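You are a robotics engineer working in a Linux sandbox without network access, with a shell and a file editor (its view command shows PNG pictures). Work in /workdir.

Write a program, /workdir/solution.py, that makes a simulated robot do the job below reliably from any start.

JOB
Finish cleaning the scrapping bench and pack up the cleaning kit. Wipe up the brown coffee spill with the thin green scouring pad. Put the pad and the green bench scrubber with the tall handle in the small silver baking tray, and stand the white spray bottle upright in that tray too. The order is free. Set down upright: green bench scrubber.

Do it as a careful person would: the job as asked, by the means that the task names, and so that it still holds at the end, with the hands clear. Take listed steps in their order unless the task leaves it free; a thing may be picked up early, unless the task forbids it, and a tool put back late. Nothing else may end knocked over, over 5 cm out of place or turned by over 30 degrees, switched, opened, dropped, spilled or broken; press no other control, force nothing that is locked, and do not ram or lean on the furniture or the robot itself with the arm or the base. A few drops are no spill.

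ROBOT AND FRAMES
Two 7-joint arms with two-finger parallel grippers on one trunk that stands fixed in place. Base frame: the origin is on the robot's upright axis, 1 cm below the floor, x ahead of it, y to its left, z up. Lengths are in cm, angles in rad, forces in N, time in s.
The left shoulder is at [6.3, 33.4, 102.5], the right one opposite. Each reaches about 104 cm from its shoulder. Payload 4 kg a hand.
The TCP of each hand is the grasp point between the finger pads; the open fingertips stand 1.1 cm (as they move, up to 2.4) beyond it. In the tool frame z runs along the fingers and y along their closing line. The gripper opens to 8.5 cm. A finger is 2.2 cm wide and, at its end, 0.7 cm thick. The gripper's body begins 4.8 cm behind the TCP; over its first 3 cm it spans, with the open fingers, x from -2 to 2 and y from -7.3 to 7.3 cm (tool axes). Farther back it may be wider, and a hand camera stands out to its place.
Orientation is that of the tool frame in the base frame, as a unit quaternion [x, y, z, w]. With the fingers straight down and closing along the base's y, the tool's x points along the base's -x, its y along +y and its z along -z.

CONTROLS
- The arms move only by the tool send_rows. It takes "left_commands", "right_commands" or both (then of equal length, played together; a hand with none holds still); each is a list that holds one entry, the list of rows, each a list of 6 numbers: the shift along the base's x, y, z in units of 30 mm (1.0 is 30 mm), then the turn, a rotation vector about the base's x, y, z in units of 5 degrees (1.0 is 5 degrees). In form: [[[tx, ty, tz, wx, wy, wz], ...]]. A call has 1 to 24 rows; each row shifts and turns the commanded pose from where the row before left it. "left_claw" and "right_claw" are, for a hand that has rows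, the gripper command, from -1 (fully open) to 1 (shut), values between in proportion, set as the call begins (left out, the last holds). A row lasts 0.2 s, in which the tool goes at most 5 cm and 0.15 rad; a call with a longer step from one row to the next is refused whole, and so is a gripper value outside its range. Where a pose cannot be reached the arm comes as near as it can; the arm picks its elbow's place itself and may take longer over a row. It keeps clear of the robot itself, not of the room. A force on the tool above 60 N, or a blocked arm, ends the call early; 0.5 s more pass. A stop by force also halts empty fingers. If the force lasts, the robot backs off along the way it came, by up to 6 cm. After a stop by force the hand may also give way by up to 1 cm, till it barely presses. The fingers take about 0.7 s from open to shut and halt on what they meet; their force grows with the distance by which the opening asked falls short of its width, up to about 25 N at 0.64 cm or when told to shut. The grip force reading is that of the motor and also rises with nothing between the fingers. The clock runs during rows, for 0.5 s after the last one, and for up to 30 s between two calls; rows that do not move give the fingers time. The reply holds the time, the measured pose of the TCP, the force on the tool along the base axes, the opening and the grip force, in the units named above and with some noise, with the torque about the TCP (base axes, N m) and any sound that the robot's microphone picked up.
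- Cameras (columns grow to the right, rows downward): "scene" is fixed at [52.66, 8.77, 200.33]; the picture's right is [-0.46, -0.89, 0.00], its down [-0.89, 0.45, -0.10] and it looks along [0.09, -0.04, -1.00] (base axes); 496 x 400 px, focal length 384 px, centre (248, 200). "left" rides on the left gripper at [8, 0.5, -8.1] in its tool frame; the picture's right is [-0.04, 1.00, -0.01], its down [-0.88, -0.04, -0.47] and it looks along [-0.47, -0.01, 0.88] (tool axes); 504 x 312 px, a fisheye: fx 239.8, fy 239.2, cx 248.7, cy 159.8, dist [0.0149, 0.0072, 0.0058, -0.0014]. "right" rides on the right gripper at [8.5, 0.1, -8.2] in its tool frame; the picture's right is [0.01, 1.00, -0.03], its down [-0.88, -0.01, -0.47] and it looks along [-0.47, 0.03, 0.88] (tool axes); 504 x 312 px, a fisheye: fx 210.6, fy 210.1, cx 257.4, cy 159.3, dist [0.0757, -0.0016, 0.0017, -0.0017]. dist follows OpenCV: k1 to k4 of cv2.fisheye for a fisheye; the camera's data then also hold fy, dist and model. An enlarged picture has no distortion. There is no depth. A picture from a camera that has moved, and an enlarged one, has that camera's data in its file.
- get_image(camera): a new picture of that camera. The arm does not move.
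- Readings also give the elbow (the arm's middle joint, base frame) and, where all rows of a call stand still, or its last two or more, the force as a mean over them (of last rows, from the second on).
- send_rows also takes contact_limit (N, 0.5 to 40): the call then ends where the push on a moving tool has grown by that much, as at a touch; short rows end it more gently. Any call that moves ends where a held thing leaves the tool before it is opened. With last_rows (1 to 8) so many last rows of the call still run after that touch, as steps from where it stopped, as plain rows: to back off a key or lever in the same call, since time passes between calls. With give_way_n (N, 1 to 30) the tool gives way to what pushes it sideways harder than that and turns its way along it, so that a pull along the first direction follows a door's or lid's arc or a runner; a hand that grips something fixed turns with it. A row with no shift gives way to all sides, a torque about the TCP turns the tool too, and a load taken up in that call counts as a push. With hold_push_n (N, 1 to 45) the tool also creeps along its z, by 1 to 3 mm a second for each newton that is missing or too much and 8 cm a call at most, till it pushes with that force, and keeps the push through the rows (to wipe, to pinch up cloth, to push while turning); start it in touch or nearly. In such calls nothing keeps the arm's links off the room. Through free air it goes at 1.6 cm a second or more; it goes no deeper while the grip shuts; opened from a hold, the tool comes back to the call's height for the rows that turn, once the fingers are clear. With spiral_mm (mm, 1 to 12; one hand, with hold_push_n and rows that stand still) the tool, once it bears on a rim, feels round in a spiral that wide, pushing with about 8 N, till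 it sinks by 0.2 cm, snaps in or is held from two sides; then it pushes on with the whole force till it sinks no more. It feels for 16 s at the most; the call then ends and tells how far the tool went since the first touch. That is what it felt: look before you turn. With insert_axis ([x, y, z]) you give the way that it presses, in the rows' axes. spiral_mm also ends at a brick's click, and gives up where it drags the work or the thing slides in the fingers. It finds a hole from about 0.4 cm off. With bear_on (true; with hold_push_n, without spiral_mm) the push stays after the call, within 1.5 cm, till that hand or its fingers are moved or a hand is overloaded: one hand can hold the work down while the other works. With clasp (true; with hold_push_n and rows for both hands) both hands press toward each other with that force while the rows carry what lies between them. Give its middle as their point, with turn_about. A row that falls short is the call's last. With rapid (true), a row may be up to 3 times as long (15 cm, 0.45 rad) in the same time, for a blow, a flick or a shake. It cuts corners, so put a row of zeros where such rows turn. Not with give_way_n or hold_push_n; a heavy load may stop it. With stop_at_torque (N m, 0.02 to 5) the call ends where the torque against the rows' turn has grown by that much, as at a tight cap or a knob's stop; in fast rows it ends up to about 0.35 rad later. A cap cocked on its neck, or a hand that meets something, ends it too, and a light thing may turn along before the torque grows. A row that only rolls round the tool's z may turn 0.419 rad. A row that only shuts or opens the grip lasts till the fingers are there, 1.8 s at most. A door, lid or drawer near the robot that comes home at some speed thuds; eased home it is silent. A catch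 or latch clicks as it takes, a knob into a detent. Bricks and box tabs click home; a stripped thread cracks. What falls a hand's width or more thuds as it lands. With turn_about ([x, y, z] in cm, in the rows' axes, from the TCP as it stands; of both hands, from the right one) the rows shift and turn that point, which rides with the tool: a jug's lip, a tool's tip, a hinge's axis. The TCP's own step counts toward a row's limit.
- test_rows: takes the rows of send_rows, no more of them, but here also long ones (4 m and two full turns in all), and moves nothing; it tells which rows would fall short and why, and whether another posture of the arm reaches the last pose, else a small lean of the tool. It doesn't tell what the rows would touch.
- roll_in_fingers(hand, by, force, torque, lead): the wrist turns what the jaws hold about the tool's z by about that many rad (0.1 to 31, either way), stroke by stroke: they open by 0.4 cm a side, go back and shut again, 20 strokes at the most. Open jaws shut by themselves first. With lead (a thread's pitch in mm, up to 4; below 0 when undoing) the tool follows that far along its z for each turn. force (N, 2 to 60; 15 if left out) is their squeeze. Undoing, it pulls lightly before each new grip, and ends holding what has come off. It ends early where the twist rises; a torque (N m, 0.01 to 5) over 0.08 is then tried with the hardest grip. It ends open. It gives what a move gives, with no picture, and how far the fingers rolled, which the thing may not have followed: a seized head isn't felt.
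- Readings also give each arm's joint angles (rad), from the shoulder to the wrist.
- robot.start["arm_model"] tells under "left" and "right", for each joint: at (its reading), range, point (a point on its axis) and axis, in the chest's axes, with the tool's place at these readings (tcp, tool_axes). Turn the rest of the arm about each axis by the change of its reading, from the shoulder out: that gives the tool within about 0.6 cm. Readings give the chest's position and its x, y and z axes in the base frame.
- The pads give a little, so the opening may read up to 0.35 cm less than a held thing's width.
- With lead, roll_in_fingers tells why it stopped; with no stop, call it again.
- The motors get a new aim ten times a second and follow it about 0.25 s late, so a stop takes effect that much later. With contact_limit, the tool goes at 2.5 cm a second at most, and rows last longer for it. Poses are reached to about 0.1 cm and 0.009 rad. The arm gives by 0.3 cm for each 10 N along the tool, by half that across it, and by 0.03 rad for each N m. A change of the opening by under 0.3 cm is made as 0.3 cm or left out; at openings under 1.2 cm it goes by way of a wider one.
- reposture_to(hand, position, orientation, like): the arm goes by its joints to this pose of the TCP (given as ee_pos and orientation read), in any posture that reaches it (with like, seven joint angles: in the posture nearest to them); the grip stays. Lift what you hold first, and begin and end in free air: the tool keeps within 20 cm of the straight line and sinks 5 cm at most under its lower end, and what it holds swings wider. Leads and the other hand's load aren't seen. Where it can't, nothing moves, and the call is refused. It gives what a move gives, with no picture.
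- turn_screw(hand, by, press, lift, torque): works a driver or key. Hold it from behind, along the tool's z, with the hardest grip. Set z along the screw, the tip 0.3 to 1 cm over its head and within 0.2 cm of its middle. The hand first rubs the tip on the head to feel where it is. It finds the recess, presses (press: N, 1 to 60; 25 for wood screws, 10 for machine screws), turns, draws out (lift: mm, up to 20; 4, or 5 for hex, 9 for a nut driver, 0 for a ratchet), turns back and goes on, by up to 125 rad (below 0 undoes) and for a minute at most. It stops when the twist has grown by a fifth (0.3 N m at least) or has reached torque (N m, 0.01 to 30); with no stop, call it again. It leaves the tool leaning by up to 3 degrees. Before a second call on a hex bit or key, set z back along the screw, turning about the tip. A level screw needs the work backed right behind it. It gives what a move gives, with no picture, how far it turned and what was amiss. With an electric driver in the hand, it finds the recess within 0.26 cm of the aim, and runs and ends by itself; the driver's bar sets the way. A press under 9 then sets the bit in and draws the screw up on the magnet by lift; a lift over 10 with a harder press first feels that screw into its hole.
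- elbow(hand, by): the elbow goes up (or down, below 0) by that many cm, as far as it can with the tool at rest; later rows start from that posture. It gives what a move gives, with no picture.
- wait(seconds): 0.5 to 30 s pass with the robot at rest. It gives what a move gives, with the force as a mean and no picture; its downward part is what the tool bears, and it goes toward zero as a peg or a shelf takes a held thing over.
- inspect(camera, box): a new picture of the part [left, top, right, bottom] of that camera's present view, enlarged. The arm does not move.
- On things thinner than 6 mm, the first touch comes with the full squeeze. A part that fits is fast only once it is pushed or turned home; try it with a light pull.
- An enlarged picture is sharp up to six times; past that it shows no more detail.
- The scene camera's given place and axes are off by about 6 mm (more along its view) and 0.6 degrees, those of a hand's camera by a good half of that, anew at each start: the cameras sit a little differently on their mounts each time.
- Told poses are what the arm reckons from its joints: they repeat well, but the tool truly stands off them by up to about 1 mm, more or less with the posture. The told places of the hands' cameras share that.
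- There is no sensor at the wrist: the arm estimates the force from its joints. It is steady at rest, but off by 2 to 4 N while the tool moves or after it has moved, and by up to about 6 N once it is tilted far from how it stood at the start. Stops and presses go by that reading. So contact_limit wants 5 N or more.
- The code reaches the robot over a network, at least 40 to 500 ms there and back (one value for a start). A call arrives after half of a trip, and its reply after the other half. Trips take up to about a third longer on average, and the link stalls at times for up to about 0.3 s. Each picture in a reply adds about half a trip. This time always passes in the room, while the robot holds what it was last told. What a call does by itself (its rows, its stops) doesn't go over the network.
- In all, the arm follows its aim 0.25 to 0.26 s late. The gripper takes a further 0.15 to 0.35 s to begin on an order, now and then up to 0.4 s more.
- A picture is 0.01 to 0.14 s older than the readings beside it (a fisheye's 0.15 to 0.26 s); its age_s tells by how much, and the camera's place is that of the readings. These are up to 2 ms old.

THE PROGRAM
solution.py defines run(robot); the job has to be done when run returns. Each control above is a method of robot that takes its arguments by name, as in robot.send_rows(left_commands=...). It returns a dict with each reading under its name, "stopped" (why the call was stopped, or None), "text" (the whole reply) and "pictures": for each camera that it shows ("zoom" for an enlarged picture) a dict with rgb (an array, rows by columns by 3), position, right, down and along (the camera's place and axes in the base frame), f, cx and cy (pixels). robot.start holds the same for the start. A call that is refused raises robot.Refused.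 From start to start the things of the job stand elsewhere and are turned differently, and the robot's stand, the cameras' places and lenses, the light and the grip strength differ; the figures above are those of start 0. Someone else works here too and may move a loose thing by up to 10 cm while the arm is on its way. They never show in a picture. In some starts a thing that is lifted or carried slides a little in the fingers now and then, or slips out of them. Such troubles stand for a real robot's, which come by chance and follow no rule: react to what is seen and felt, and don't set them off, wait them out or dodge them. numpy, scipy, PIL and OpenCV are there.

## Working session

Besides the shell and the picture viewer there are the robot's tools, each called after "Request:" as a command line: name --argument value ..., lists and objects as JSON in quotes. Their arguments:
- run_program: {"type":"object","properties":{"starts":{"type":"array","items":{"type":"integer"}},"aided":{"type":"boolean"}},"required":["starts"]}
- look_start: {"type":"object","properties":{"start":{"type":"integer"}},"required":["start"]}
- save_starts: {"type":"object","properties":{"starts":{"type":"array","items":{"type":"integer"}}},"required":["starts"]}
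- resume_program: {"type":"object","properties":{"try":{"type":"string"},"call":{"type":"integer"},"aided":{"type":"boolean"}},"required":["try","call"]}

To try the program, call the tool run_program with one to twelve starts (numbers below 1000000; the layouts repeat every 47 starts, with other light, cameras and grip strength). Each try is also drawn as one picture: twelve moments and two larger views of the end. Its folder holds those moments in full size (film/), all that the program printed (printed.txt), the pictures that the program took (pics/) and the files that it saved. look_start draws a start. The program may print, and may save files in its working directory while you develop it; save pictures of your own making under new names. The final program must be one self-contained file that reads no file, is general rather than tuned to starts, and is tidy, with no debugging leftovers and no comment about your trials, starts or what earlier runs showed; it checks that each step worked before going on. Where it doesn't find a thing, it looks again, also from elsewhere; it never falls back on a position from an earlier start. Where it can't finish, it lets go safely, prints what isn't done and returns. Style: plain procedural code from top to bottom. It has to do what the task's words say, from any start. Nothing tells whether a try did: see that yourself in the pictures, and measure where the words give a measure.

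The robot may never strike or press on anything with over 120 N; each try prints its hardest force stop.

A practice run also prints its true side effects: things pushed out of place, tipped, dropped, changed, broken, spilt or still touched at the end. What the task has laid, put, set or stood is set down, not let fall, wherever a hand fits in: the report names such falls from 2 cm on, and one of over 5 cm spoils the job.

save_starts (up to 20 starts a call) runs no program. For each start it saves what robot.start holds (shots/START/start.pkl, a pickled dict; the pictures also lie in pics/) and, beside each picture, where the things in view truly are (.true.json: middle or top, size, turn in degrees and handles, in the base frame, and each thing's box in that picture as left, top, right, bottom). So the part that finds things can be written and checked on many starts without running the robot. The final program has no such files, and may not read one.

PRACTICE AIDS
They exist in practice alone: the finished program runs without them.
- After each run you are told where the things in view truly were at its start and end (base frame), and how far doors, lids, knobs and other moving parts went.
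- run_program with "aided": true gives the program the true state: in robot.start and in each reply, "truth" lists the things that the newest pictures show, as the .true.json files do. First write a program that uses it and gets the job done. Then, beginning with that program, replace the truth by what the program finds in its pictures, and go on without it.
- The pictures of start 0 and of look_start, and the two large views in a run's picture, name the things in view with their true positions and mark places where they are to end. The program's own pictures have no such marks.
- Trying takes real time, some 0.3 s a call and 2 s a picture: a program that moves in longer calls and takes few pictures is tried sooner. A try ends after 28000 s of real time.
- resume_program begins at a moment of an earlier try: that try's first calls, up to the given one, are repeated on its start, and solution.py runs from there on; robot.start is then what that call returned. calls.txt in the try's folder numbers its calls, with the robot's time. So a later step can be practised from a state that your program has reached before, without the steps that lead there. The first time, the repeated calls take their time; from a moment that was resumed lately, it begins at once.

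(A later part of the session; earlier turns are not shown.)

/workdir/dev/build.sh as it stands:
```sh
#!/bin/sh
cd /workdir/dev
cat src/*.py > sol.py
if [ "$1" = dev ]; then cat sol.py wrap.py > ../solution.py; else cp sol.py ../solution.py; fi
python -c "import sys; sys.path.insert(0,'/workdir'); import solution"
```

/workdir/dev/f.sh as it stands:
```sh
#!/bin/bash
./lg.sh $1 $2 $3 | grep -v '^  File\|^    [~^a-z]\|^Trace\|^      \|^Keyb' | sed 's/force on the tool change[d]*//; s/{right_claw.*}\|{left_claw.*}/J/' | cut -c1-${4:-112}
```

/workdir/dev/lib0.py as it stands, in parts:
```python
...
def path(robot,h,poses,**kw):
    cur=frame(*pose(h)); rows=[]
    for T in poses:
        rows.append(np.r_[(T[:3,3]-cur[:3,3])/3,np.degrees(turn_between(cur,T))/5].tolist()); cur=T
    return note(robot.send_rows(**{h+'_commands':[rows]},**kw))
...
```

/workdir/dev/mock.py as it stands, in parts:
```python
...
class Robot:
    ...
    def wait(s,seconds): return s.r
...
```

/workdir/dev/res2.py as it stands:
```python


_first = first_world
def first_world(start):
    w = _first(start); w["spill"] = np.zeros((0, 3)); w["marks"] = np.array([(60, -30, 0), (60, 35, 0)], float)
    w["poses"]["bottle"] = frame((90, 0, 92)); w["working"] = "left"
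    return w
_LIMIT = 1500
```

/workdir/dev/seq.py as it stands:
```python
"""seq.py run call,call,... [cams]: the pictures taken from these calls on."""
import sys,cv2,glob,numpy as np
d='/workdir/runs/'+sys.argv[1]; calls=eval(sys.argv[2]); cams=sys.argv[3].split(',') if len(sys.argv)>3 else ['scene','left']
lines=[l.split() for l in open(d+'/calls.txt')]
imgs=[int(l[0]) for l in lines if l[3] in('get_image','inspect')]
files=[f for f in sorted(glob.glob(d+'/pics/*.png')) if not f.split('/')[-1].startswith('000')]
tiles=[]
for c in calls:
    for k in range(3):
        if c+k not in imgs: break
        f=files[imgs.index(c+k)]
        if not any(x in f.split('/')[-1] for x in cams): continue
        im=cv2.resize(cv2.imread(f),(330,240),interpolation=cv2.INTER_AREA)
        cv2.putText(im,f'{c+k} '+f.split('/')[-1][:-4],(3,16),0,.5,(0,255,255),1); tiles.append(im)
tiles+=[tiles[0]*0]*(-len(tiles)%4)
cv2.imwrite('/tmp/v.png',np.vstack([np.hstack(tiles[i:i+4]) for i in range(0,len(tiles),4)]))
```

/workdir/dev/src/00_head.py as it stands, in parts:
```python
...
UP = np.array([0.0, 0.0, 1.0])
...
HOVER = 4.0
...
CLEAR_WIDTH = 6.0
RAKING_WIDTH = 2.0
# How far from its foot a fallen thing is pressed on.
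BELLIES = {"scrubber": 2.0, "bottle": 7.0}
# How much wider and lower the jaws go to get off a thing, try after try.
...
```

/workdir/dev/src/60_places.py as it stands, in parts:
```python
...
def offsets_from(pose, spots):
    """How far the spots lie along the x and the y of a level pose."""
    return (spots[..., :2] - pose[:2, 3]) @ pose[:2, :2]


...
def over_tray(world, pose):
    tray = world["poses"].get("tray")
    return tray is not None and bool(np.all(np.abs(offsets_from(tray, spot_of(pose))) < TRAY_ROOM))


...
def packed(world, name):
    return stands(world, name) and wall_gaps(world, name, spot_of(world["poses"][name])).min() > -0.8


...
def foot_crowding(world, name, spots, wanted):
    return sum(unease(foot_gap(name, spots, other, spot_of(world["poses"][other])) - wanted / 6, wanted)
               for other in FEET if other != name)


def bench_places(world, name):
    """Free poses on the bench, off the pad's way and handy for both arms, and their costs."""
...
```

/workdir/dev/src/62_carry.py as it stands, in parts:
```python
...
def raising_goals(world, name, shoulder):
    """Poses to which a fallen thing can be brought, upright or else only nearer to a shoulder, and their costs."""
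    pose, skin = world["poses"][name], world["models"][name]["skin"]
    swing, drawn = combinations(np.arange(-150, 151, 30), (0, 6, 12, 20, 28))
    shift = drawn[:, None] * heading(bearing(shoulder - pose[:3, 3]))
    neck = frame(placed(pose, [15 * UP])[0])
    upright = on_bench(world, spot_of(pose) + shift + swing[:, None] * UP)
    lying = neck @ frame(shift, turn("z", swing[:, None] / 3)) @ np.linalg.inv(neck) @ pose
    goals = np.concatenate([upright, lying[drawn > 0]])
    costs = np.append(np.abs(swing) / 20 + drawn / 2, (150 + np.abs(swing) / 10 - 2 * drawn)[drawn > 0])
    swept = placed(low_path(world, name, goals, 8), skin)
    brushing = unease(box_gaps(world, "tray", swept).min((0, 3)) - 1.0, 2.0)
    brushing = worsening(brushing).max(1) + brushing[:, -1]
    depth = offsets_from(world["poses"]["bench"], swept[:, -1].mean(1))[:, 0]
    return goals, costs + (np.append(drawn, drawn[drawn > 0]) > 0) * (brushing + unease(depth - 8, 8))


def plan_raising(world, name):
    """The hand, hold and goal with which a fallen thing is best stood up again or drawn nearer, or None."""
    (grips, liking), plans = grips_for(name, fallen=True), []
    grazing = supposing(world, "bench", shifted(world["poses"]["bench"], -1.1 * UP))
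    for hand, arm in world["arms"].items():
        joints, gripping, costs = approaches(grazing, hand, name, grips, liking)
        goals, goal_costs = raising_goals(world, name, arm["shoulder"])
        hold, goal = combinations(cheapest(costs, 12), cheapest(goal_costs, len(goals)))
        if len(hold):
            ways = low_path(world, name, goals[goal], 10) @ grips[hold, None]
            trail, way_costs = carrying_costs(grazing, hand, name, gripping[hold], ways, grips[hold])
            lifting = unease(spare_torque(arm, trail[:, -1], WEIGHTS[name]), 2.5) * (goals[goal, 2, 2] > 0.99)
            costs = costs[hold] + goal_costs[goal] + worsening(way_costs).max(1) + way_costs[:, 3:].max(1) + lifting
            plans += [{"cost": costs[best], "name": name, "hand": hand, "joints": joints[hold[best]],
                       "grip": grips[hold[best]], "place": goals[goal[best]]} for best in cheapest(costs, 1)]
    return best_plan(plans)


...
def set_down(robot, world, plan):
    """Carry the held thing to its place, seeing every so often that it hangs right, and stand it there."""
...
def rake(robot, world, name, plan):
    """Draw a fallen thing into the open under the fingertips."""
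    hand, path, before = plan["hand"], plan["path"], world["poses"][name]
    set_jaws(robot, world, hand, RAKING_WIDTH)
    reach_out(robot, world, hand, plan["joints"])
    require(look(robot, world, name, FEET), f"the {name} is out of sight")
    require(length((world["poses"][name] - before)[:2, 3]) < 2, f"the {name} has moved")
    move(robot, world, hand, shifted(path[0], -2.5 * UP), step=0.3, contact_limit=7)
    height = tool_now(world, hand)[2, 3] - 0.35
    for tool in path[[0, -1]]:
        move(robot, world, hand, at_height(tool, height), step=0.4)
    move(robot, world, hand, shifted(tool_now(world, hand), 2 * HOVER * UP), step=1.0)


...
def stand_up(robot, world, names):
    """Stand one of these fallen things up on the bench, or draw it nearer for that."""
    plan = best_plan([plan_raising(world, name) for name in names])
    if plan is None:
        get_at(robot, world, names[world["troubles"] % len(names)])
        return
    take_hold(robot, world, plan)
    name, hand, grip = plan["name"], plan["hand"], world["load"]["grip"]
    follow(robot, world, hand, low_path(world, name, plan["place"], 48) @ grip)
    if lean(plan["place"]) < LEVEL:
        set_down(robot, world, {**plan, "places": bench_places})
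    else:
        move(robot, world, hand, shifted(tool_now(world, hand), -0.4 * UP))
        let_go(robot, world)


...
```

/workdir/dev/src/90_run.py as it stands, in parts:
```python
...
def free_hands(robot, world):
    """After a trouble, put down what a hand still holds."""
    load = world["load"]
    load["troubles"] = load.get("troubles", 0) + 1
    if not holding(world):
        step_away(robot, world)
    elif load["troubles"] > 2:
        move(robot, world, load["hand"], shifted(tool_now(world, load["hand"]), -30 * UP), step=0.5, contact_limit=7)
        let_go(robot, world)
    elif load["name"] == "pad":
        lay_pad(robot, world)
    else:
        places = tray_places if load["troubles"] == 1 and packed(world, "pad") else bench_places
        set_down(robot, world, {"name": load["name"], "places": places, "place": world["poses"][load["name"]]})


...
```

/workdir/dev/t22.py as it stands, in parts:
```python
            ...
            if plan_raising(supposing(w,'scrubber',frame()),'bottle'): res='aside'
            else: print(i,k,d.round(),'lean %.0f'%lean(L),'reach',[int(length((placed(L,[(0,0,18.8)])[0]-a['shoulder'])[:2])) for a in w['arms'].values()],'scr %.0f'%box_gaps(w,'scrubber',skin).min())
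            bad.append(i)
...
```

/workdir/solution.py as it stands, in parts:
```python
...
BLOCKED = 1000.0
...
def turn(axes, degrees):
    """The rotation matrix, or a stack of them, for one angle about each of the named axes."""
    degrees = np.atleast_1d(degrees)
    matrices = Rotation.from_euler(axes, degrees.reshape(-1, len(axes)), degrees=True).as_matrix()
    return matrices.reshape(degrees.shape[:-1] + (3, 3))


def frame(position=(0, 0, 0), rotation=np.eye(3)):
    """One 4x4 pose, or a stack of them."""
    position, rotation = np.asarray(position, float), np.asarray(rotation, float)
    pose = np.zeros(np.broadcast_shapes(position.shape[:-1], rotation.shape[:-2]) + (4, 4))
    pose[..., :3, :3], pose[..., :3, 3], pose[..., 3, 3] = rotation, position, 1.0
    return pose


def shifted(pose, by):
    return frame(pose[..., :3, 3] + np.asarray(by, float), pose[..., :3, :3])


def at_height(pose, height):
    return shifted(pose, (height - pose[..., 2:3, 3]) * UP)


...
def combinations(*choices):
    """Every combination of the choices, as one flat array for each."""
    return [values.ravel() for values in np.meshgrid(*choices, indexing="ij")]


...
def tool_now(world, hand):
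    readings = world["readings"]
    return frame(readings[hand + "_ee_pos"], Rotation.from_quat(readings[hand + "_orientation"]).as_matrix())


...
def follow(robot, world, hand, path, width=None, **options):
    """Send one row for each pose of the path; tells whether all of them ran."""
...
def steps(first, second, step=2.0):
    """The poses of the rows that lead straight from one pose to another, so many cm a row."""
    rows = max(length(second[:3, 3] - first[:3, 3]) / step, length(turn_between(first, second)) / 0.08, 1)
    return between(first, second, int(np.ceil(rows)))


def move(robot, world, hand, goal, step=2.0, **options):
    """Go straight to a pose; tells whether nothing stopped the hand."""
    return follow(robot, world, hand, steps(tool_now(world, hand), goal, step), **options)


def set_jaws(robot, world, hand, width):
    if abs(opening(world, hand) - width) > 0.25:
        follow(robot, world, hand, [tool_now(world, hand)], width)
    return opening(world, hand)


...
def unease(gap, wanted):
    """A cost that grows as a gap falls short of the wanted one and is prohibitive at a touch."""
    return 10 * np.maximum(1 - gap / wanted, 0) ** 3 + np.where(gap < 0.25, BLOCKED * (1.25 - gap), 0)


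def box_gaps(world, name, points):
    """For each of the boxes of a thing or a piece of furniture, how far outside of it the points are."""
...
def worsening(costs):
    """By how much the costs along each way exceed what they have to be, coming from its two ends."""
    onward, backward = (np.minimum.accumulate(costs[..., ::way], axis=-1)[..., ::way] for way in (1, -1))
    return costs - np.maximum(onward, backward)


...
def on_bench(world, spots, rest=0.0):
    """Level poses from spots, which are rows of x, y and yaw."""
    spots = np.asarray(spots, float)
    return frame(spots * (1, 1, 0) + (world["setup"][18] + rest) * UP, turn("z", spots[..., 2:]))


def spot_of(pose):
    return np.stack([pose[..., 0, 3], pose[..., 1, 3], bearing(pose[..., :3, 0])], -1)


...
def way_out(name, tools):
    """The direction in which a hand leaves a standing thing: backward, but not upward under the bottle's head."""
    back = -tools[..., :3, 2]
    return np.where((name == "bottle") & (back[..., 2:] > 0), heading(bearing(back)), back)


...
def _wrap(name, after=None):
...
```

Request:
resume_program --try "038_start4702" --call 292 --aided true

```text
start 4702: the program ran to its end; ended at 781 s after 138 calls; force stops 0; side effects: none; picture: runs/044_start4702/film.png
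truly, at the start (base frame, cm): scouring pad middle [80.4, 4.0, 92.1], turned -27.0 degrees; baking tray middle [62.3, 27.5, 92.6], turned 82.0 degrees; bench scrubber middle [92.8, 32.4, 101.8], turned 111.0 degrees; sanitiser bottle middle [89.2, -22.2, 105.1], turned 157.0 degrees
truly, at the end (base frame, cm): scouring pad middle [59.1, 34.4, 92.5], turned 82.0 degrees; baking tray middle [62.3, 27.5, 92.6], turned 82.0 degrees; bench scrubber middle [61.1, 19.7, 102.2], turned 173.0 degrees; sanitiser bottle middle [68.8, 32.8, 105.5], turned 81.0 degrees; sanitiser bottle trigger middle [68.2, 29.2, 114.6], turned to -0.0 degrees (shut 0.0, open 20.0)
truly, parts that move: sanitiser bottle trigger turns from 0 (shut) to 20 (open) degrees: -0 at the start, -0 to -0 on the way, -0 at the end
781 Done: the spill is wiped up and the kit stands in the tray.
t 781 cpu 49
```

Request:
resume_program --try "038_start4702" --call 277 --aided true

```text
start 4702: the program ran to its end; ended at 1403 s after 455 calls; force stops 0; side effects: sanitiser spray tipped; picture: runs/045_start4702/film.png
truly, at the start (base frame, cm): scouring pad middle [80.4, 4.0, 92.1], turned -27.0 degrees; baking tray middle [62.3, 27.5, 92.6], turned 82.0 degrees; bench scrubber middle [92.8, 32.4, 101.8], turned 111.0 degrees; sanitiser bottle middle [89.2, -22.2, 105.1], turned 157.0 degrees
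truly, at the end (base frame, cm): scouring pad middle [59.1, 34.4, 92.5], turned 82.0 degrees; baking tray middle [62.3, 27.5, 92.6], turned 82.0 degrees; bench scrubber middle [61.1, 19.7, 102.2], turned 173.0 degrees; sanitiser bottle middle [88.6, 16.2, 94.4], turned 82.0 degrees
truly, parts that move: sanitiser bottle trigger turns from 0 (shut) to 20 (open) degrees: -0 at the start, -0 to -0 on the way, -0 at the end
1402 Not done: the bottle is not packed in the tray
t 1402 cpu 119
```

```bash
cd /workdir/dev; ./f.sh 045_start4702 0 95 125 | grep -v "repo\|#.* pad\|survey\|stand_up\|get_at\| J$" | head -60; ./f.sh 044_start4702 0 20 125 | grep -v "repo\|#.* pad\|survey\|stand_up\|get_at\| J$"
```

```text
    #0 bottle NOT FOUND m0.20 [90.0 0.0 0.0] err [-7.4 -17.3 5.5] yaw -72.0 lean 0.0/64
3 take_hold
    #1 bottle m0.64 [85.3 21.3 72.8] err [-0.4 -0.1 -0.3] yaw 0.8 lean 63.7/64
8 send l 9 [96.5 18.9 104.0] F[1 -6 -1] w6.05 {cl: 12}
    #2 bottle m0.62 [85.6 21.5 72.5] err [-0.2 -0.1 -0.3] yaw 0.5 lean 63.7/64
11 send l 6 [100.8 16.5 102.5] F[1 -5 -1] w6.05 {cl: 12}
    #3 bottle m0.52 [85.8 21.7 71.2] err [0.0 0.1 -0.3] yaw 0.2 lean 63.7/64
14 MOVED bottle [-0.2 0.1 -0.4] 66
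15 send l 24 [94.9 17.7 103.0] F[2 -4 -4] w3.04 in[-4.4 0.2 -2.3] z8.2 tilt64
16 send l 24 [88.7 18.8 103.0] F[2 -5 -5] w3.04 in[-4.5 0.2 -2.3] z8.2 tilt64
17 send l 1 [88.7 18.8 102.5] F[3 -4 -5] w3.04 in[-4.4 0.3 -2.4] z7.8 tilt66
17 let_go
18 MOVED bottle [2.4 0.4 -5.1] 91
19 send l 1 [88.8 18.8 102.5] F[2 -3 -2] w4.69
20 send l 7 [85.7 19.9 103.6] F[1 -4 -2] w4.69
23 send l 5 [80.0 22.4 105.8] F[1 -5 -1] w4.69
    #5 bottle m0.30 [73.0 20.7 83.1] err [-2.0 -0.1 5.2] yaw 10.1 lean 63.8/91
    #6 bottle NOT FOUND m0.24 [73.0 20.7 83.1] err [-2.0 -0.1 5.2] yaw 10.1 lean 63.8/91
32 rake bottle
    #7 bottle m0.62 [74.0 23.0 73.4] err [-0.1 0.0 -0.0] yaw 0.4 lean 91.6/91
40 send l 22 [81.0 21.9 99.9] F[0 -2 1] w1.99 {cl: 7} STOP18 
41 send l 1 [81.0 22.0 99.9] F[0 -2 2] w1.99
42 MOVED bottle [0.3 -0.3 0.0] 91
42 send l 18 [84.4 15.9 99.2] F[0 -3 2] w1.99
43 send l 8 [84.2 15.9 107.0] F[-0 -1 0] w1.96
51 rake bottle
    #9 bottle m0.64 [74.4 22.7 73.5] err [-0.0 0.1 0.0] yaw 0.5 lean 91.6/91
59 send l 22 [81.2 21.9 99.9] F[-1 -1 3] w1.96 {cl: 7} STOP18 
60 send l 1 [81.3 21.9 99.9] F[-0 -2 4] w1.99
61 send l 24 [81.2 12.3 99.2] F[1 -4 0] w1.96
62 send l 11 [81.2 8.0 99.1] F[0 -2 -1] w1.96
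63 send l 8 [81.2 7.9 107.1] F[0 -4 -2] w1.96
70 rake bottle
    #11 bottle m0.63 [74.6 22.3 74.2] err [0.1 0.1 0.0] yaw 0.2 lean 91.6/91
78 send l 22 [81.4 21.7 99.9] F[2 -2 -0] w1.99 {cl: 7} STOP19 
79 send l 1 [81.4 21.7 99.9] F[2 -1 2] w1.99
80 send l 24 [81.3 12.2 99.3] F[-1 -4 -2] w1.96
81 send l 12 [81.3 7.6 99.1] F[1 -4 -1] w1.96
82 send l 8 [81.3 7.6 107.1] F[1 -4 -1] w1.99
89 rake bottle
    #0 bottle NOT FOUND m0.18 [90.0 0.0 0.0] err [-6.1 -16.0 11.1] yaw -62.0 lean 0.0/91
3 rake bottle
    #1 bottle m0.61 [83.6 22.5 62.2] err [-0.4 -0.1 -0.0] yaw 0.2 lean 91.3/91
11 send l 22 [89.7 19.9 99.7] F[-0 -2 3] w2.06 {cl: 7} STOP19 
12 send l 1 [89.6 19.9 99.7] F[1 -3 4] w2.06
13 MOVED bottle [-0.1 1.0 0.0] 91
13 send l 24 [85.1 11.9 99.4] F[2 -0 4] w2.06
14 send l 12 [82.6 7.6 98.9] F[0 -2 0] w2.03
15 send l 8 [82.7 7.5 106.9] F[1 -2 -2] w2.03
```

```bash
cd /workdir/dev; python - <<'E'
p='src/62_carry.py'; s=open(p).read()
old=s[s.index('    move(robot, world, hand, shifted(path[0], -2.5 * UP)'):s.index('    move(robot, world, hand, shifted(tool_now(world, hand), 2 * HOVER * UP)')]
s=s.replace(old,'''    move(robot, world, hand, shifted(path[0], UP), step=0.7, contact_limit=7)
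    unloaded = world["readings"][hand + "_contact_force"][2]
    for _ in range(14):
        move(robot, world, hand, shifted(tool_now(world, hand), -0.35 * UP))
        if world["readings"][hand + "_contact_force"][2] - unloaded > RAKING_FORCE:
            break
    move(robot, world, hand, at_height(path[-1], tool_now(world, hand)[2, 3]), step=0.4)
''')
s=s.replace("        move(robot, world, hand, shifted(tool_now(world, hand), -0.4 * UP))\n        let_go","        move(robot, world, hand, shifted(tool_now(world, hand), -9 * UP), step=0.4, contact_limit=9)\n        let_go")
open(p,'w').write(s)
p='src/00_head.py'; s=open(p).read(); s=s.replace('RAKING_WIDTH = 2.0\n','RAKING_WIDTH = 2.0\nRAKING_FORCE = 17.0\n'); open(p,'w').write(s)
E
./build.sh dev; cat res2.py >> ../solution.py; echo 'for _n in ("rake", "get_at"): _wrap(_n)
_LIMIT = 1000' >> ../solution.py
```

```text
(no output)
```

Request:
resume_program --try "038_start4702" --call 277 --aided true

```text
start 4702: the program ran to its end; ended at 860 s after 189 calls; force stops 0; side effects: sanitiser spray tipped; sanitiser spray on the floor; small tray was pushed out of place; picture: runs/046_start4702/film.png
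truly, at the start (base frame, cm): scouring pad middle [80.4, 4.0, 92.1], turned -27.0 degrees; baking tray middle [62.3, 27.5, 92.6], turned 82.0 degrees; bench scrubber middle [92.8, 32.4, 101.8], turned 111.0 degrees; sanitiser bottle middle [89.2, -22.2, 105.1], turned 157.0 degrees
truly, at the end (base frame, cm): scouring pad middle [52.0, 34.3, 92.5], turned 63.0 degrees; baking tray middle [52.4, 26.3, 92.6], turned 62.0 degrees; bench scrubber middle [58.4, -6.2, 101.8], turned -180.0 degrees
truly, parts that move: sanitiser bottle trigger turns from 0 (shut) to 20 (open) degrees: -0 at the start, -0 to -0 on the way, -0 at the end
619 Trouble: the bottle slipped out of the fingers
673 Trouble: there is no way to carry the bottle
673 Trouble: there is no way to carry the bottle
673 Trouble: there is no way to carry the bottle
784 Trouble: not found: bottle
860 Trouble: not found: bottle
860 Not done: the bottle is not packed in the tray
860 Not done: the scrubber is not packed in the tray
t 860 cpu 80
```

```bash
cd /workdir/dev; ./f.sh 046_start4702 12 95 125 | grep -v "repo\|#.* pad\|survey\|stand_up\|get_at\| J$" | head -50
```

```text
    #3 bottle m0.53 [85.8 21.8 71.0] err [0.0 0.1 -0.4] yaw 0.0 lean 63.7/64
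14 MOVED bottle [-0.3 -0.1 -0.6] 67
15 send l 24 [94.8 17.5 103.0] F[4 -4 -5] w3.04 in[-4.5 0.2 -2.2] z8.1 tilt65
16 send l 24 [88.7 18.4 103.0] F[3 -3 -5] w3.04 in[-4.5 0.2 -2.2] z8.1 tilt65
17 send l 23 [88.6 18.5 101.7] F[2 -4 -2] w3.04 {cl: 9} STOP7  in[-4.4 0.4 -2.5] z7.1 tilt70
17 let_go
18 MOVED bottle [2.1 -0.8 -4.4] 91
19 send l 1 [88.7 18.5 101.7] F[2 -5 -1] w4.69
20 send l 7 [85.6 19.8 102.9] F[3 -4 -3] w4.69
23 send l 5 [80.0 22.1 105.3] F[1 -4 -2] w4.69
    #5 bottle m0.34 [75.4 18.0 98.2] err [-0.6 -0.5 2.0] yaw 8.2 lean 51.9/91
32 set_aside
32 take_hold
    #7 scrubber m0.74 [60.9 19.8 172.3] err [0.0 0.1 -0.2] yaw -0.7 
37 send l 9 [63.1 23.8 107.2] F[2 -4 -3] w5.95 {cl: 12}
    #8 scrubber m0.75 [60.9 19.9 172.4] err [0.0 0.2 -0.2] yaw -0.6 
40 send l 5 [65.0 19.5 105.6] F[2 -4 -0] w5.95 {cl: 12}
    #9 scrubber m0.70 [61.0 19.9 172.6] err [0.1 0.2 -0.1] yaw -0.4 
44 send l 7 [65.1 19.5 110.0] F[1 -4 -4] w2.17 in[-4.7 1.9 -0.6] z15.2 tilt1
44 set_down
    #10 scrubber m0.68 [61.4 19.9 172.1] err [0.1 0.2 -0.2] yaw 0.1 lean 0.5/0
48 send l 8 [63.8 8.7 109.5] F[2 -3 -3] w2.17 in[-4.6 1.9 -0.6] z14.8 tilt1
    #11 scrubber m0.69 [60.0 9.1 175.7] err [0.1 0.2 -0.1] yaw -0.3 lean 0.4/1
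52 send l 11 [62.2 -6.1 109.6] F[0 -4 -3] w2.17 in[-5.0 1.8 -0.5] z14.5 tilt2
    #12 scrubber m0.66 [58.7 -6.4 -178.7] err [0.1 0.2 -0.1] yaw -0.7 lean 2.6/2
56 send l 1 [62.4 -6.1 109.8] F[0 -4 -3] w2.17 in[-5.0 1.8 -0.5] z14.8 tilt0
57 send l 5 [62.4 -6.1 106.7] F[2 -5 -3] w2.17 in[-5.0 1.9 -0.5] z11.7 tilt0
58 send l 10 [62.4 -6.1 105.3] F[2 -4 -1] w2.17 {cl: 5} STOP9  in[-5.0 1.8 -0.4] z10.3 tilt0
58 let_go
60 send l 1 [62.4 -6.1 105.3] F[3 -4 -1] w3.74
61 send l 8 [60.8 -3.4 106.6] F[3 -3 -2] w3.74
64 send l 5 [57.9 1.9 109.2] F[3 -5 -2] w3.74
    #14 scrubber m0.77 [58.4 -6.0 -179.7] err [-0.0 0.2 -0.1] yaw 0.3 lean 0.2/0
71 take_hold
    #16 bottle m0.61 [72.8 17.7 89.7] err [-0.3 0.0 -0.1] yaw -0.3 lean 90.4/91
78 send l 8 [88.8 20.0 99.0] F[-0 -3 0] w6.05 {cl: 12}
    #17 bottle m0.63 [72.9 17.6 90.0] err [-0.2 -0.0 -0.1] yaw -0.0 lean 90.4/91
81 send l 6 [91.2 17.9 95.1] F[2 -3 1] w6.09 {cl: 12}
    #18 bottle m0.56 [72.8 17.5 89.9] err [-0.3 -0.1 -0.1] yaw -0.1 lean 90.4/91
85 MOVED pad [-0.6 0.2 0.0] 0
85 MOVED tray [-0.7 0.2 0.0] 0
85 send l 24 [88.3 20.5 100.2] F[1 -3 -1] w0.00 STOP9 held thing left the tool; in[-6.2 0.3 2.7] z2.9 tilt91
85 set_down
85 PRINT Trouble: the bottle slipped out of the fingers
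85 step_away
86 wait r [50.0 -33.9 128.1] F[1 0 -3] w5.95 {seconds: 1.5} in[-6.2 0.3 2.7] z2.9 tilt91
    #19 bottle m0.61 [72.2 18.1 90.8] err [-0.1 -0.1 0.0] yaw -0.2 lean 91.6/91
89 set_upright
90 send l 8 [88.3 20.5 108.3] F[-0 -2 -1] w0.00 {cl: 12}
```

```bash
cd /workdir/dev; ./f.sh 046_start4702 96 135 135 | grep -v "repo\|#.* pad\|survey\|stand_up\|get_at\| J$" | head -36; cd ..; python dev/seq.py 046_start4702 "(0,)" scene 2>/dev/null; ls runs/046_start4702/film | head -20
```

```text
97 take_hold
    #21 bottle m0.59 [72.2 18.3 90.1] err [-0.1 -0.1 -0.1] yaw -0.9 lean 91.6/91
104 send l 8 [88.2 20.8 98.8] F[1 -3 -2] w5.98 {cl: 12}
    #22 bottle m0.62 [72.3 18.0 90.7] err [-0.0 -0.2 -0.2] yaw -0.3 lean 91.6/91
107 send l 6 [90.5 18.8 95.2] F[-2 -3 2] w6.05 {cl: 12}
    #23 bottle m0.57 [72.3 18.0 90.7] err [-0.0 -0.2 -0.1] yaw -0.3 lean 91.6/91
111 MOVED pad [-3.6 1.9 0.0] 0
111 MOVED tray [-4.6 1.7 0.0] 0
111 send l 24 [79.2 19.9 107.2] F[5 -4 -2] w3.04 in[-4.9 0.2 -1.3] z11.6 tilt44
112 MOVED pad [-2.1 1.7 0.0] 0
112 MOVED tray [-2.9 1.5 0.0] 0
112 send l 24 [60.0 21.4 110.2] F[3 -5 0] w3.04 in[-5.2 0.1 -0.4] z14.0 tilt16
112 set_down
    #24 bottle m0.59 [65.3 19.4 87.8] err [-0.0 0.2 -0.2] yaw -0.2 lean 15.4/16
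116 send l 9 [60.1 21.4 114.6] F[4 -5 -9] w3.04 in[-5.0 0.2 -1.3] z18.0 tilt5
    #25 bottle m0.63 [59.7 21.8 89.5] err [0.1 -0.0 -0.1] yaw 1.5 lean 4.5/5
119 PRINT Trouble: there is no way to carry the bottle
119 set_down
    #26 bottle m0.62 [59.7 21.7 89.5] err [0.1 -0.1 -0.0] yaw 1.5 lean 4.5/4
122 PRINT Trouble: there is no way to carry the bottle
122 set_down
    #27 bottle m0.63 [59.7 21.7 89.5] err [0.2 -0.1 -0.0] yaw 1.5 lean 4.5/4
125 PRINT Trouble: there is no way to carry the bottle
126 send l 24 [60.1 21.5 112.4] F[4 -4 -5] w3.04 {cl: 7} STOP7  in[-5.0 0.1 -1.3] z15.7 tilt4
126 let_go
127 MOVED bottle [-1.9 0.3 -0.3] 3
128 send l 1 [60.0 21.5 112.4] F[1 -4 -1] w4.72
129 MOVED bottle [-2.7 2.0 -1.0] 17
129 send l 7 [57.2 23.2 111.1] F[4 -5 -1] w4.72
132 MOVED pad [0.4 0.1 0.0] 0
132 MOVED tray [0.5 0.1 0.0] 0
132 MOVED bottle [-2.1 1.2 -0.5] 2
132 send l 5 [52.8 25.6 108.9] F[3 -6 2] w4.72
    #29 bottle m0.29 [59.8 21.7 89.7] err [6.8 -3.5 1.7] yaw 100.7 lean 4.2/2
135 MOVED pad [-0.9 -4.0 0.0] 0
135 MOVED tray [-1.7 -4.8 0.0] 0
00_500s.png
01_516s.png
02_540s.png
03_563s.png
04_587s.png
05_605s.png
06_635s.png
07_655s.png
08_678s.png
09_725s.png
10_785s.png
11_860s.png
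```

View /workdir/runs/046_start4702/film.png

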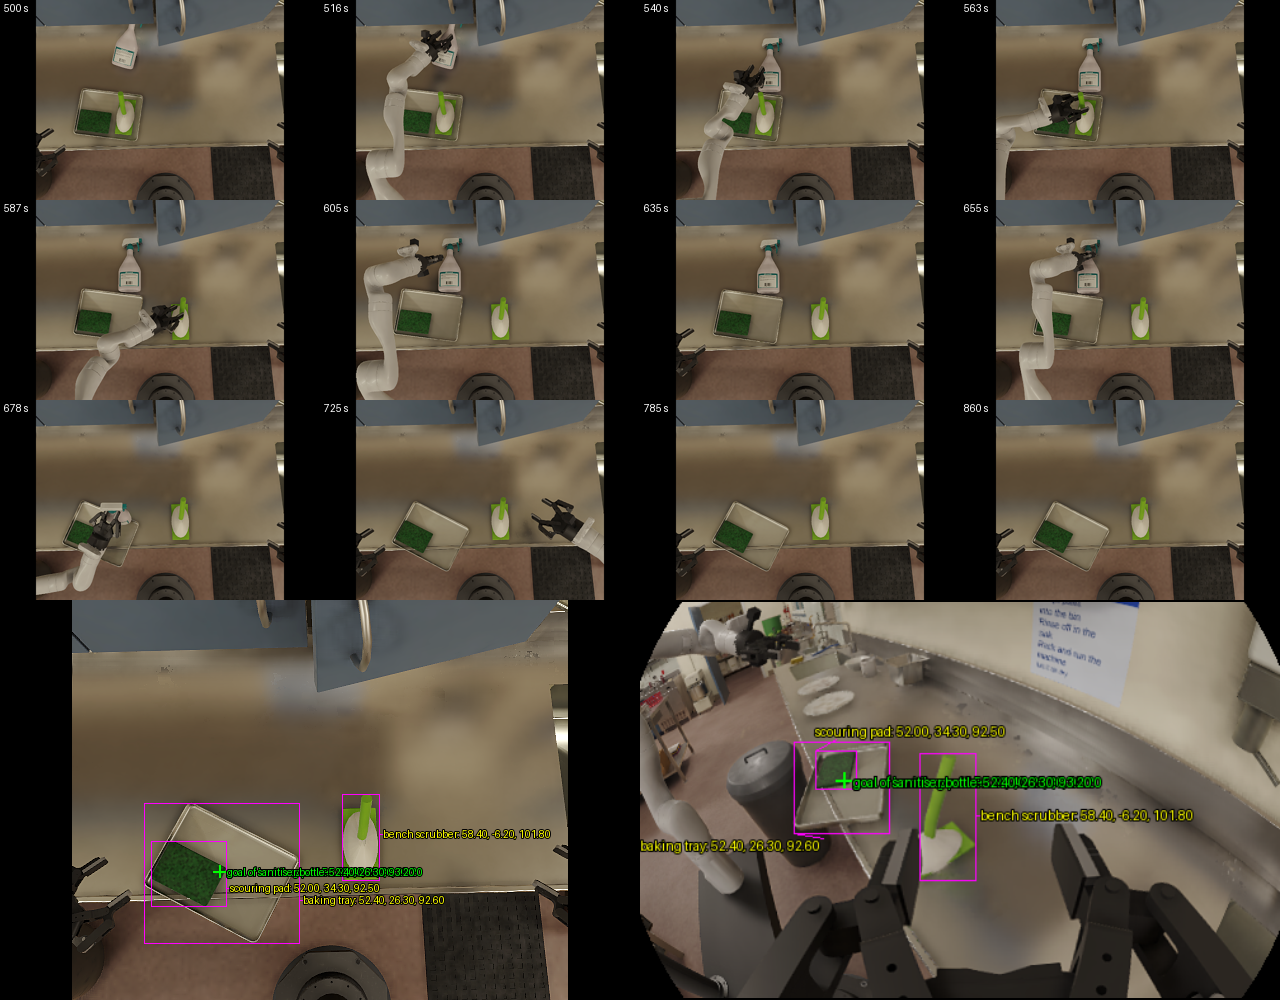

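```bash
cd /workdir/dev; sed -n 1,31p src/60_places.py; python - <<'E'
p='src/62_carry.py'; s=open(p).read()
old=s[s.index('    brushing = unease(box_gaps(world, "tray", swept)'):s.index('def plan_raising')]
s=s.replace(old,'''    brushing = unease(box_gaps(world, "tray", swept).min((0, 3)) - 1.0, 5.0)
    crossing = np.array([over_tray(world, goal) != over_tray(world, pose) for goal in goals])
    brushing = worsening(brushing).max(1) + 3 * brushing[:, -1] + BLOCKED * crossing
    depth = offsets_from(world["poses"]["bench"], swept[:, -1].mean(1))[:, 0]
    return goals, costs + (np.append(drawn, drawn[drawn > 0]) > 0) * (brushing + unease(depth - 8, 8))


''')
s=s.replace('''        set_down(robot, world, {**plan, "places": bench_places})
    else:''','''        set_down(robot, world, {**plan, "places": spare_places})
    else:''')
open(p,'w').write(s)
p='src/60_places.py'; s=open(p).read()
s=s.rstrip('\n')+'''


def spare_places(world, name):
    """For a held thing that has to go down somewhere: the bench places, the free poses close by, and their costs."""
    poses, costs = bench_places(world, name)
    spots = spot_of(world["poses"][name]) + np.column_stack(combinations(*[np.arange(-9, 10, 3)] * 2, (-20, 0, 20)))
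    depth = offsets_from(world["poses"]["bench"], spots)[:, 0]
    near_costs = 20 + foot_crowding(world, name, spots, 5.0) + unease(depth - 6, 8)
    return np.concatenate([poses, on_bench(world, spots)]), np.append(costs, near_costs)


'''
open(p,'w').write(s)
p='src/90_run.py'; s=open(p).read(); s=s.replace('packed(world, "pad") else bench_places','packed(world, "pad") else spare_places'); open(p,'w').write(s)
E
./build.sh dev; cat res2.py >> ../solution.py; echo 'for _n in ("rake", "get_at"): _wrap(_n)
_LIMIT = 1000' >> ../solution.py; sed -i 's/else: print(i,k,d.round/else: 0 and print(i,k,d.round/' t22.py; timeout 500 python t22.py
```

```text
# ---------------------------------------------------------------- where things can stand

def extent(name, spots, direction):
    """How far a foot reaches from its middle along a bearing."""
    return (np.abs(heading(spots[..., 2] - direction)[..., :2]) * FEET[name]).sum(-1)


def foot_gap(name, spots, other, other_spots):
    directions = [owner[..., 2] + by for owner in (spots, other_spots) for by in (0, 90)]
    return np.max([np.abs(((spots - other_spots) * heading(direction)).sum(-1)) - extent(name, spots, direction)
                   - extent(other, other_spots, direction) for direction in directions], axis=0)


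def offsets_from(pose, spots):
    """How far the spots lie along the x and the y of a level pose."""
    return (spots[..., :2] - pose[:2, 3]) @ pose[:2, :2]


def wall_gaps(world, name, spots):
    """The gaps between a foot in the tray and the tray's nearer end and side."""
    tray = world["poses"]["tray"]
    extents = np.stack([extent(name, spots, spot_of(tray)[2] + by) for by in (0, 90)], -1)
    return TRAY_ROOM - np.abs(offsets_from(tray, spots)) - extents


def over_tray(world, pose):
    tray = world["poses"].get("tray")
    return tray is not None and bool(np.all(np.abs(offsets_from(tray, spot_of(pose))) < TRAY_ROOM))


{('free', 'draw'): 2, ('wall', 'up'): 5, ('tray', 'up'): 32, ('free', 'up'): 82, ('wall', 'draw'): 2, ('free', 'aside'): 4, ('wall', 'none'): 3, ('free', 'none'): 6, ('off', 'none'): 1, ('tray', 'aside'): 2}
[16, 19, 29, 32, 54, 70, 73, 85, 89, 101, 112, 119, 125, 126, 135]
```

Request:
resume_program --try "038_start4702" --call 277 --aided true

```text
start 4702: the program ran to its end; ended at 729 s after 136 calls; force stops 0; side effects: none; picture: runs/047_start4702/film.png
truly, at the start (base frame, cm): scouring pad middle [80.4, 4.0, 92.1], turned -27.0 degrees; baking tray middle [62.3, 27.5, 92.6], turned 82.0 degrees; bench scrubber middle [92.8, 32.4, 101.8], turned 111.0 degrees; sanitiser bottle middle [89.2, -22.2, 105.1], turned 157.0 degrees
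truly, at the end (base frame, cm): scouring pad middle [59.1, 34.4, 92.5], turned 82.0 degrees; baking tray middle [62.3, 27.5, 92.6], turned 82.0 degrees; bench scrubber middle [61.1, 19.7, 102.2], turned 173.0 degrees; sanitiser bottle middle [68.9, 33.0, 105.5], turned 78.0 degrees; sanitiser bottle trigger middle [68.2, 29.4, 114.6], turned to -0.0 degrees (shut 0.0, open 20.0)
truly, parts that move: sanitiser bottle trigger turns from 0 (shut) to 20 (open) degrees: -0 at the start, -0 to -0 on the way, -0 at the end
523 Trouble: the bottle is not where it was
728 Done: the spill is wiped up and the kit stands in the tray.
t 728 cpu 48
```

```bash
cd /workdir/dev; ./f.sh 047_start4702 14 75 110 | grep -v "repo\|#.* pad\|survey\|stand_up\|get_at\| J$" | head -44
```

```text
14 send l 7 [90.4 23.2 107.0] F[0 -5 -2] w6.05
14 PRINT Trouble: the bottle is not where it was
    #4 bottle NOT FOUND m0.19 [85.6 21.5 72.4] err [1.5 2.8 5.3] yaw 8.4 lean 63.7/91
18 rake bottle
    #5 bottle m0.59 [83.2 20.6 64.3] err [-0.2 -0.0 -0.1] yaw 0.3 lean 91.2/91
26 send l 5 [89.2 18.2 100.8] F[-1 -3 1] w2.03 {cl: 7}
27 send l 1 [89.2 18.2 100.5] F[1 -2 -0] w2.03
28 send l 1 [89.2 18.2 100.2] F[1 -4 -0] w2.03
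29 send l 1 [89.2 18.2 99.8] F[1 -3 -0] w2.03
30 send l 1 [89.2 18.2 99.7] F[2 -1 4] w2.03
31 send l 1 [89.2 18.2 99.7] F[1 -1 6] w2.03
32 send l 1 [89.3 18.2 99.7] F[-0 -1 9] w2.03
33 send l 1 [89.3 18.2 99.7] F[0 0 11] w2.06
34 send l 1 [89.3 18.2 99.6] F[-1 -0 14] w2.06
35 send l 1 [89.4 18.3 99.6] F[-0 0 17] w2.13
36 send l 1 [89.5 18.3 99.6] F[-0 -2 17] w2.06
37 send l 1 [89.4 18.3 99.6] F[0 -2 20] w2.06
38 MOVED bottle [-4.6 -8.3 0.0] 91
38 send l 24 [84.7 9.7 99.6] F[2 -5 20] w2.06
39 MOVED bottle [-2.1 -3.5 0.0] 91
39 send l 12 [82.6 6.2 99.7] F[8 -2 22] w2.03
40 MOVED bottle [-0.6 -0.3 0.0] 91
40 send l 8 [82.0 6.0 105.0] F[0 -2 1] w1.99
    #6 bottle NOT FOUND m0.23 [83.2 20.6 64.3] err [7.0 11.9 -0.1] yaw -0.7 lean 91.2/91
47 take_hold
    #7 bottle m0.54 [75.9 8.4 65.6] err [-0.1 -0.0 -0.3] yaw 0.6 lean 90.6/91
52 send r 9 [89.0 -1.1 98.2] F[1 -1 -1] w5.95 {cl: 12}
    #8 bottle m0.52 [75.9 8.5 65.5] err [-0.1 0.0 -0.3] yaw 0.5 lean 90.6/91
55 send r 6 [92.4 0.1 95.1] F[-1 -4 4] w6.12 {cl: 12}
    #9 bottle m0.54 [75.8 8.5 65.7] err [-0.2 0.1 -0.3] yaw 0.7 lean 90.6/91
59 send r 24 [81.8 -0.6 107.0] F[6 0 -0] w3.15 in[-4.7 -0.1 -1.4] z11.6 tilt45
60 send r 24 [64.5 2.3 110.4] F[1 2 6] w3.11 in[-5.2 -0.1 -0.7] z14.1 tilt15
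60 set_down
    #10 bottle m0.70 [69.4 5.0 72.7] err [-0.1 -0.1 -0.1] yaw -1.3 lean 15.1/15
64 send r 7 [64.7 1.9 113.8] F[2 -1 -11] w3.08 in[-4.7 0.2 -1.8] z17.3 tilt3
    #11 bottle m0.72 [64.6 2.2 71.3] err [-0.1 -0.2 -0.1] yaw -0.7 lean 3.3/3
68 send r 5 [63.6 2.0 114.4] F[2 -2 -10] w3.08 in[-4.7 0.2 -1.8] z17.9 tilt0
    #12 bottle m0.70 [64.6 2.2 71.1] err [-0.1 -0.1 -0.1] yaw -0.9 lean 0.1/0
72 send r 1 [63.6 2.0 114.4] F[2 -2 -10] w3.08 in[-4.7 0.2 -1.8] z18.0 tilt0
73 send r 5 [63.6 1.9 111.3] F[1 -1 -10] w3.08 in[-4.7 0.1 -1.8] z14.9 tilt0
74 send r 10 [63.6 2.0 110.1] F[2 -0 -7] w3.08 {cl: 5} STOP9  in[-4.6 0.1 -1.8] z13.7 tilt1
74 let_go
```

```bash
cd /workdir/dev; cat > drop2.py <<'E'

_LIMIT = 1400
_drops = {}
def _g(world): return _drops.setdefault("g", np.random.default_rng(int(abs(world["scene camera"][0]) * 977)))
def wipe_spill(robot, world):
    world["spill"] = world["spill"][:0]
_set = set_down
def set_down(robot, world, plan):
    load = world["load"]; h, name = load["hand"], load["name"]
    if name in _drops or "stops" not in plan: return _set(robot, world, plan)
    _drops[name] = 1; g = _g(world); st = plan["stops"]
    path = np.concatenate([*map(steps, st[:-1], st[1:])]); n = max(int(len(path) * g.uniform(0, .95)), 1)
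    follow(robot, world, h, path[:n])
    T = T0 = tool_now(world, h); P = T @ np.linalg.inv(load["grip"]); N = frame(T[:3, 3], P[:3, :3])
    side = -np.sign(P[:3, 1] @ world["poses"]["bench"][:3, 0])
    move(robot, world, h, N @ frame(rotation=turn("x", (24 if name == "bottle" else 50) * side)) @ np.linalg.inv(N) @ T)
    T = tool_now(world, h); follow(robot, world, h, [T, T, T, *steps(T, shifted(T, 12 * way_out(name, T)), 3)], 8.4)
    robot.wait(seconds=1); move(robot, world, h, frame(tool_now(world, h)[:3, 3], T0[:3, :3]))
    set_jaws(robot, world, h, 0)
    raise RuntimeError("test drop " + name)
for _n in ("rake", "get_at"): _wrap(_n)
E
./build.sh dev; cat drop2.py >> ../solution.py
```

```text
(no output)
```

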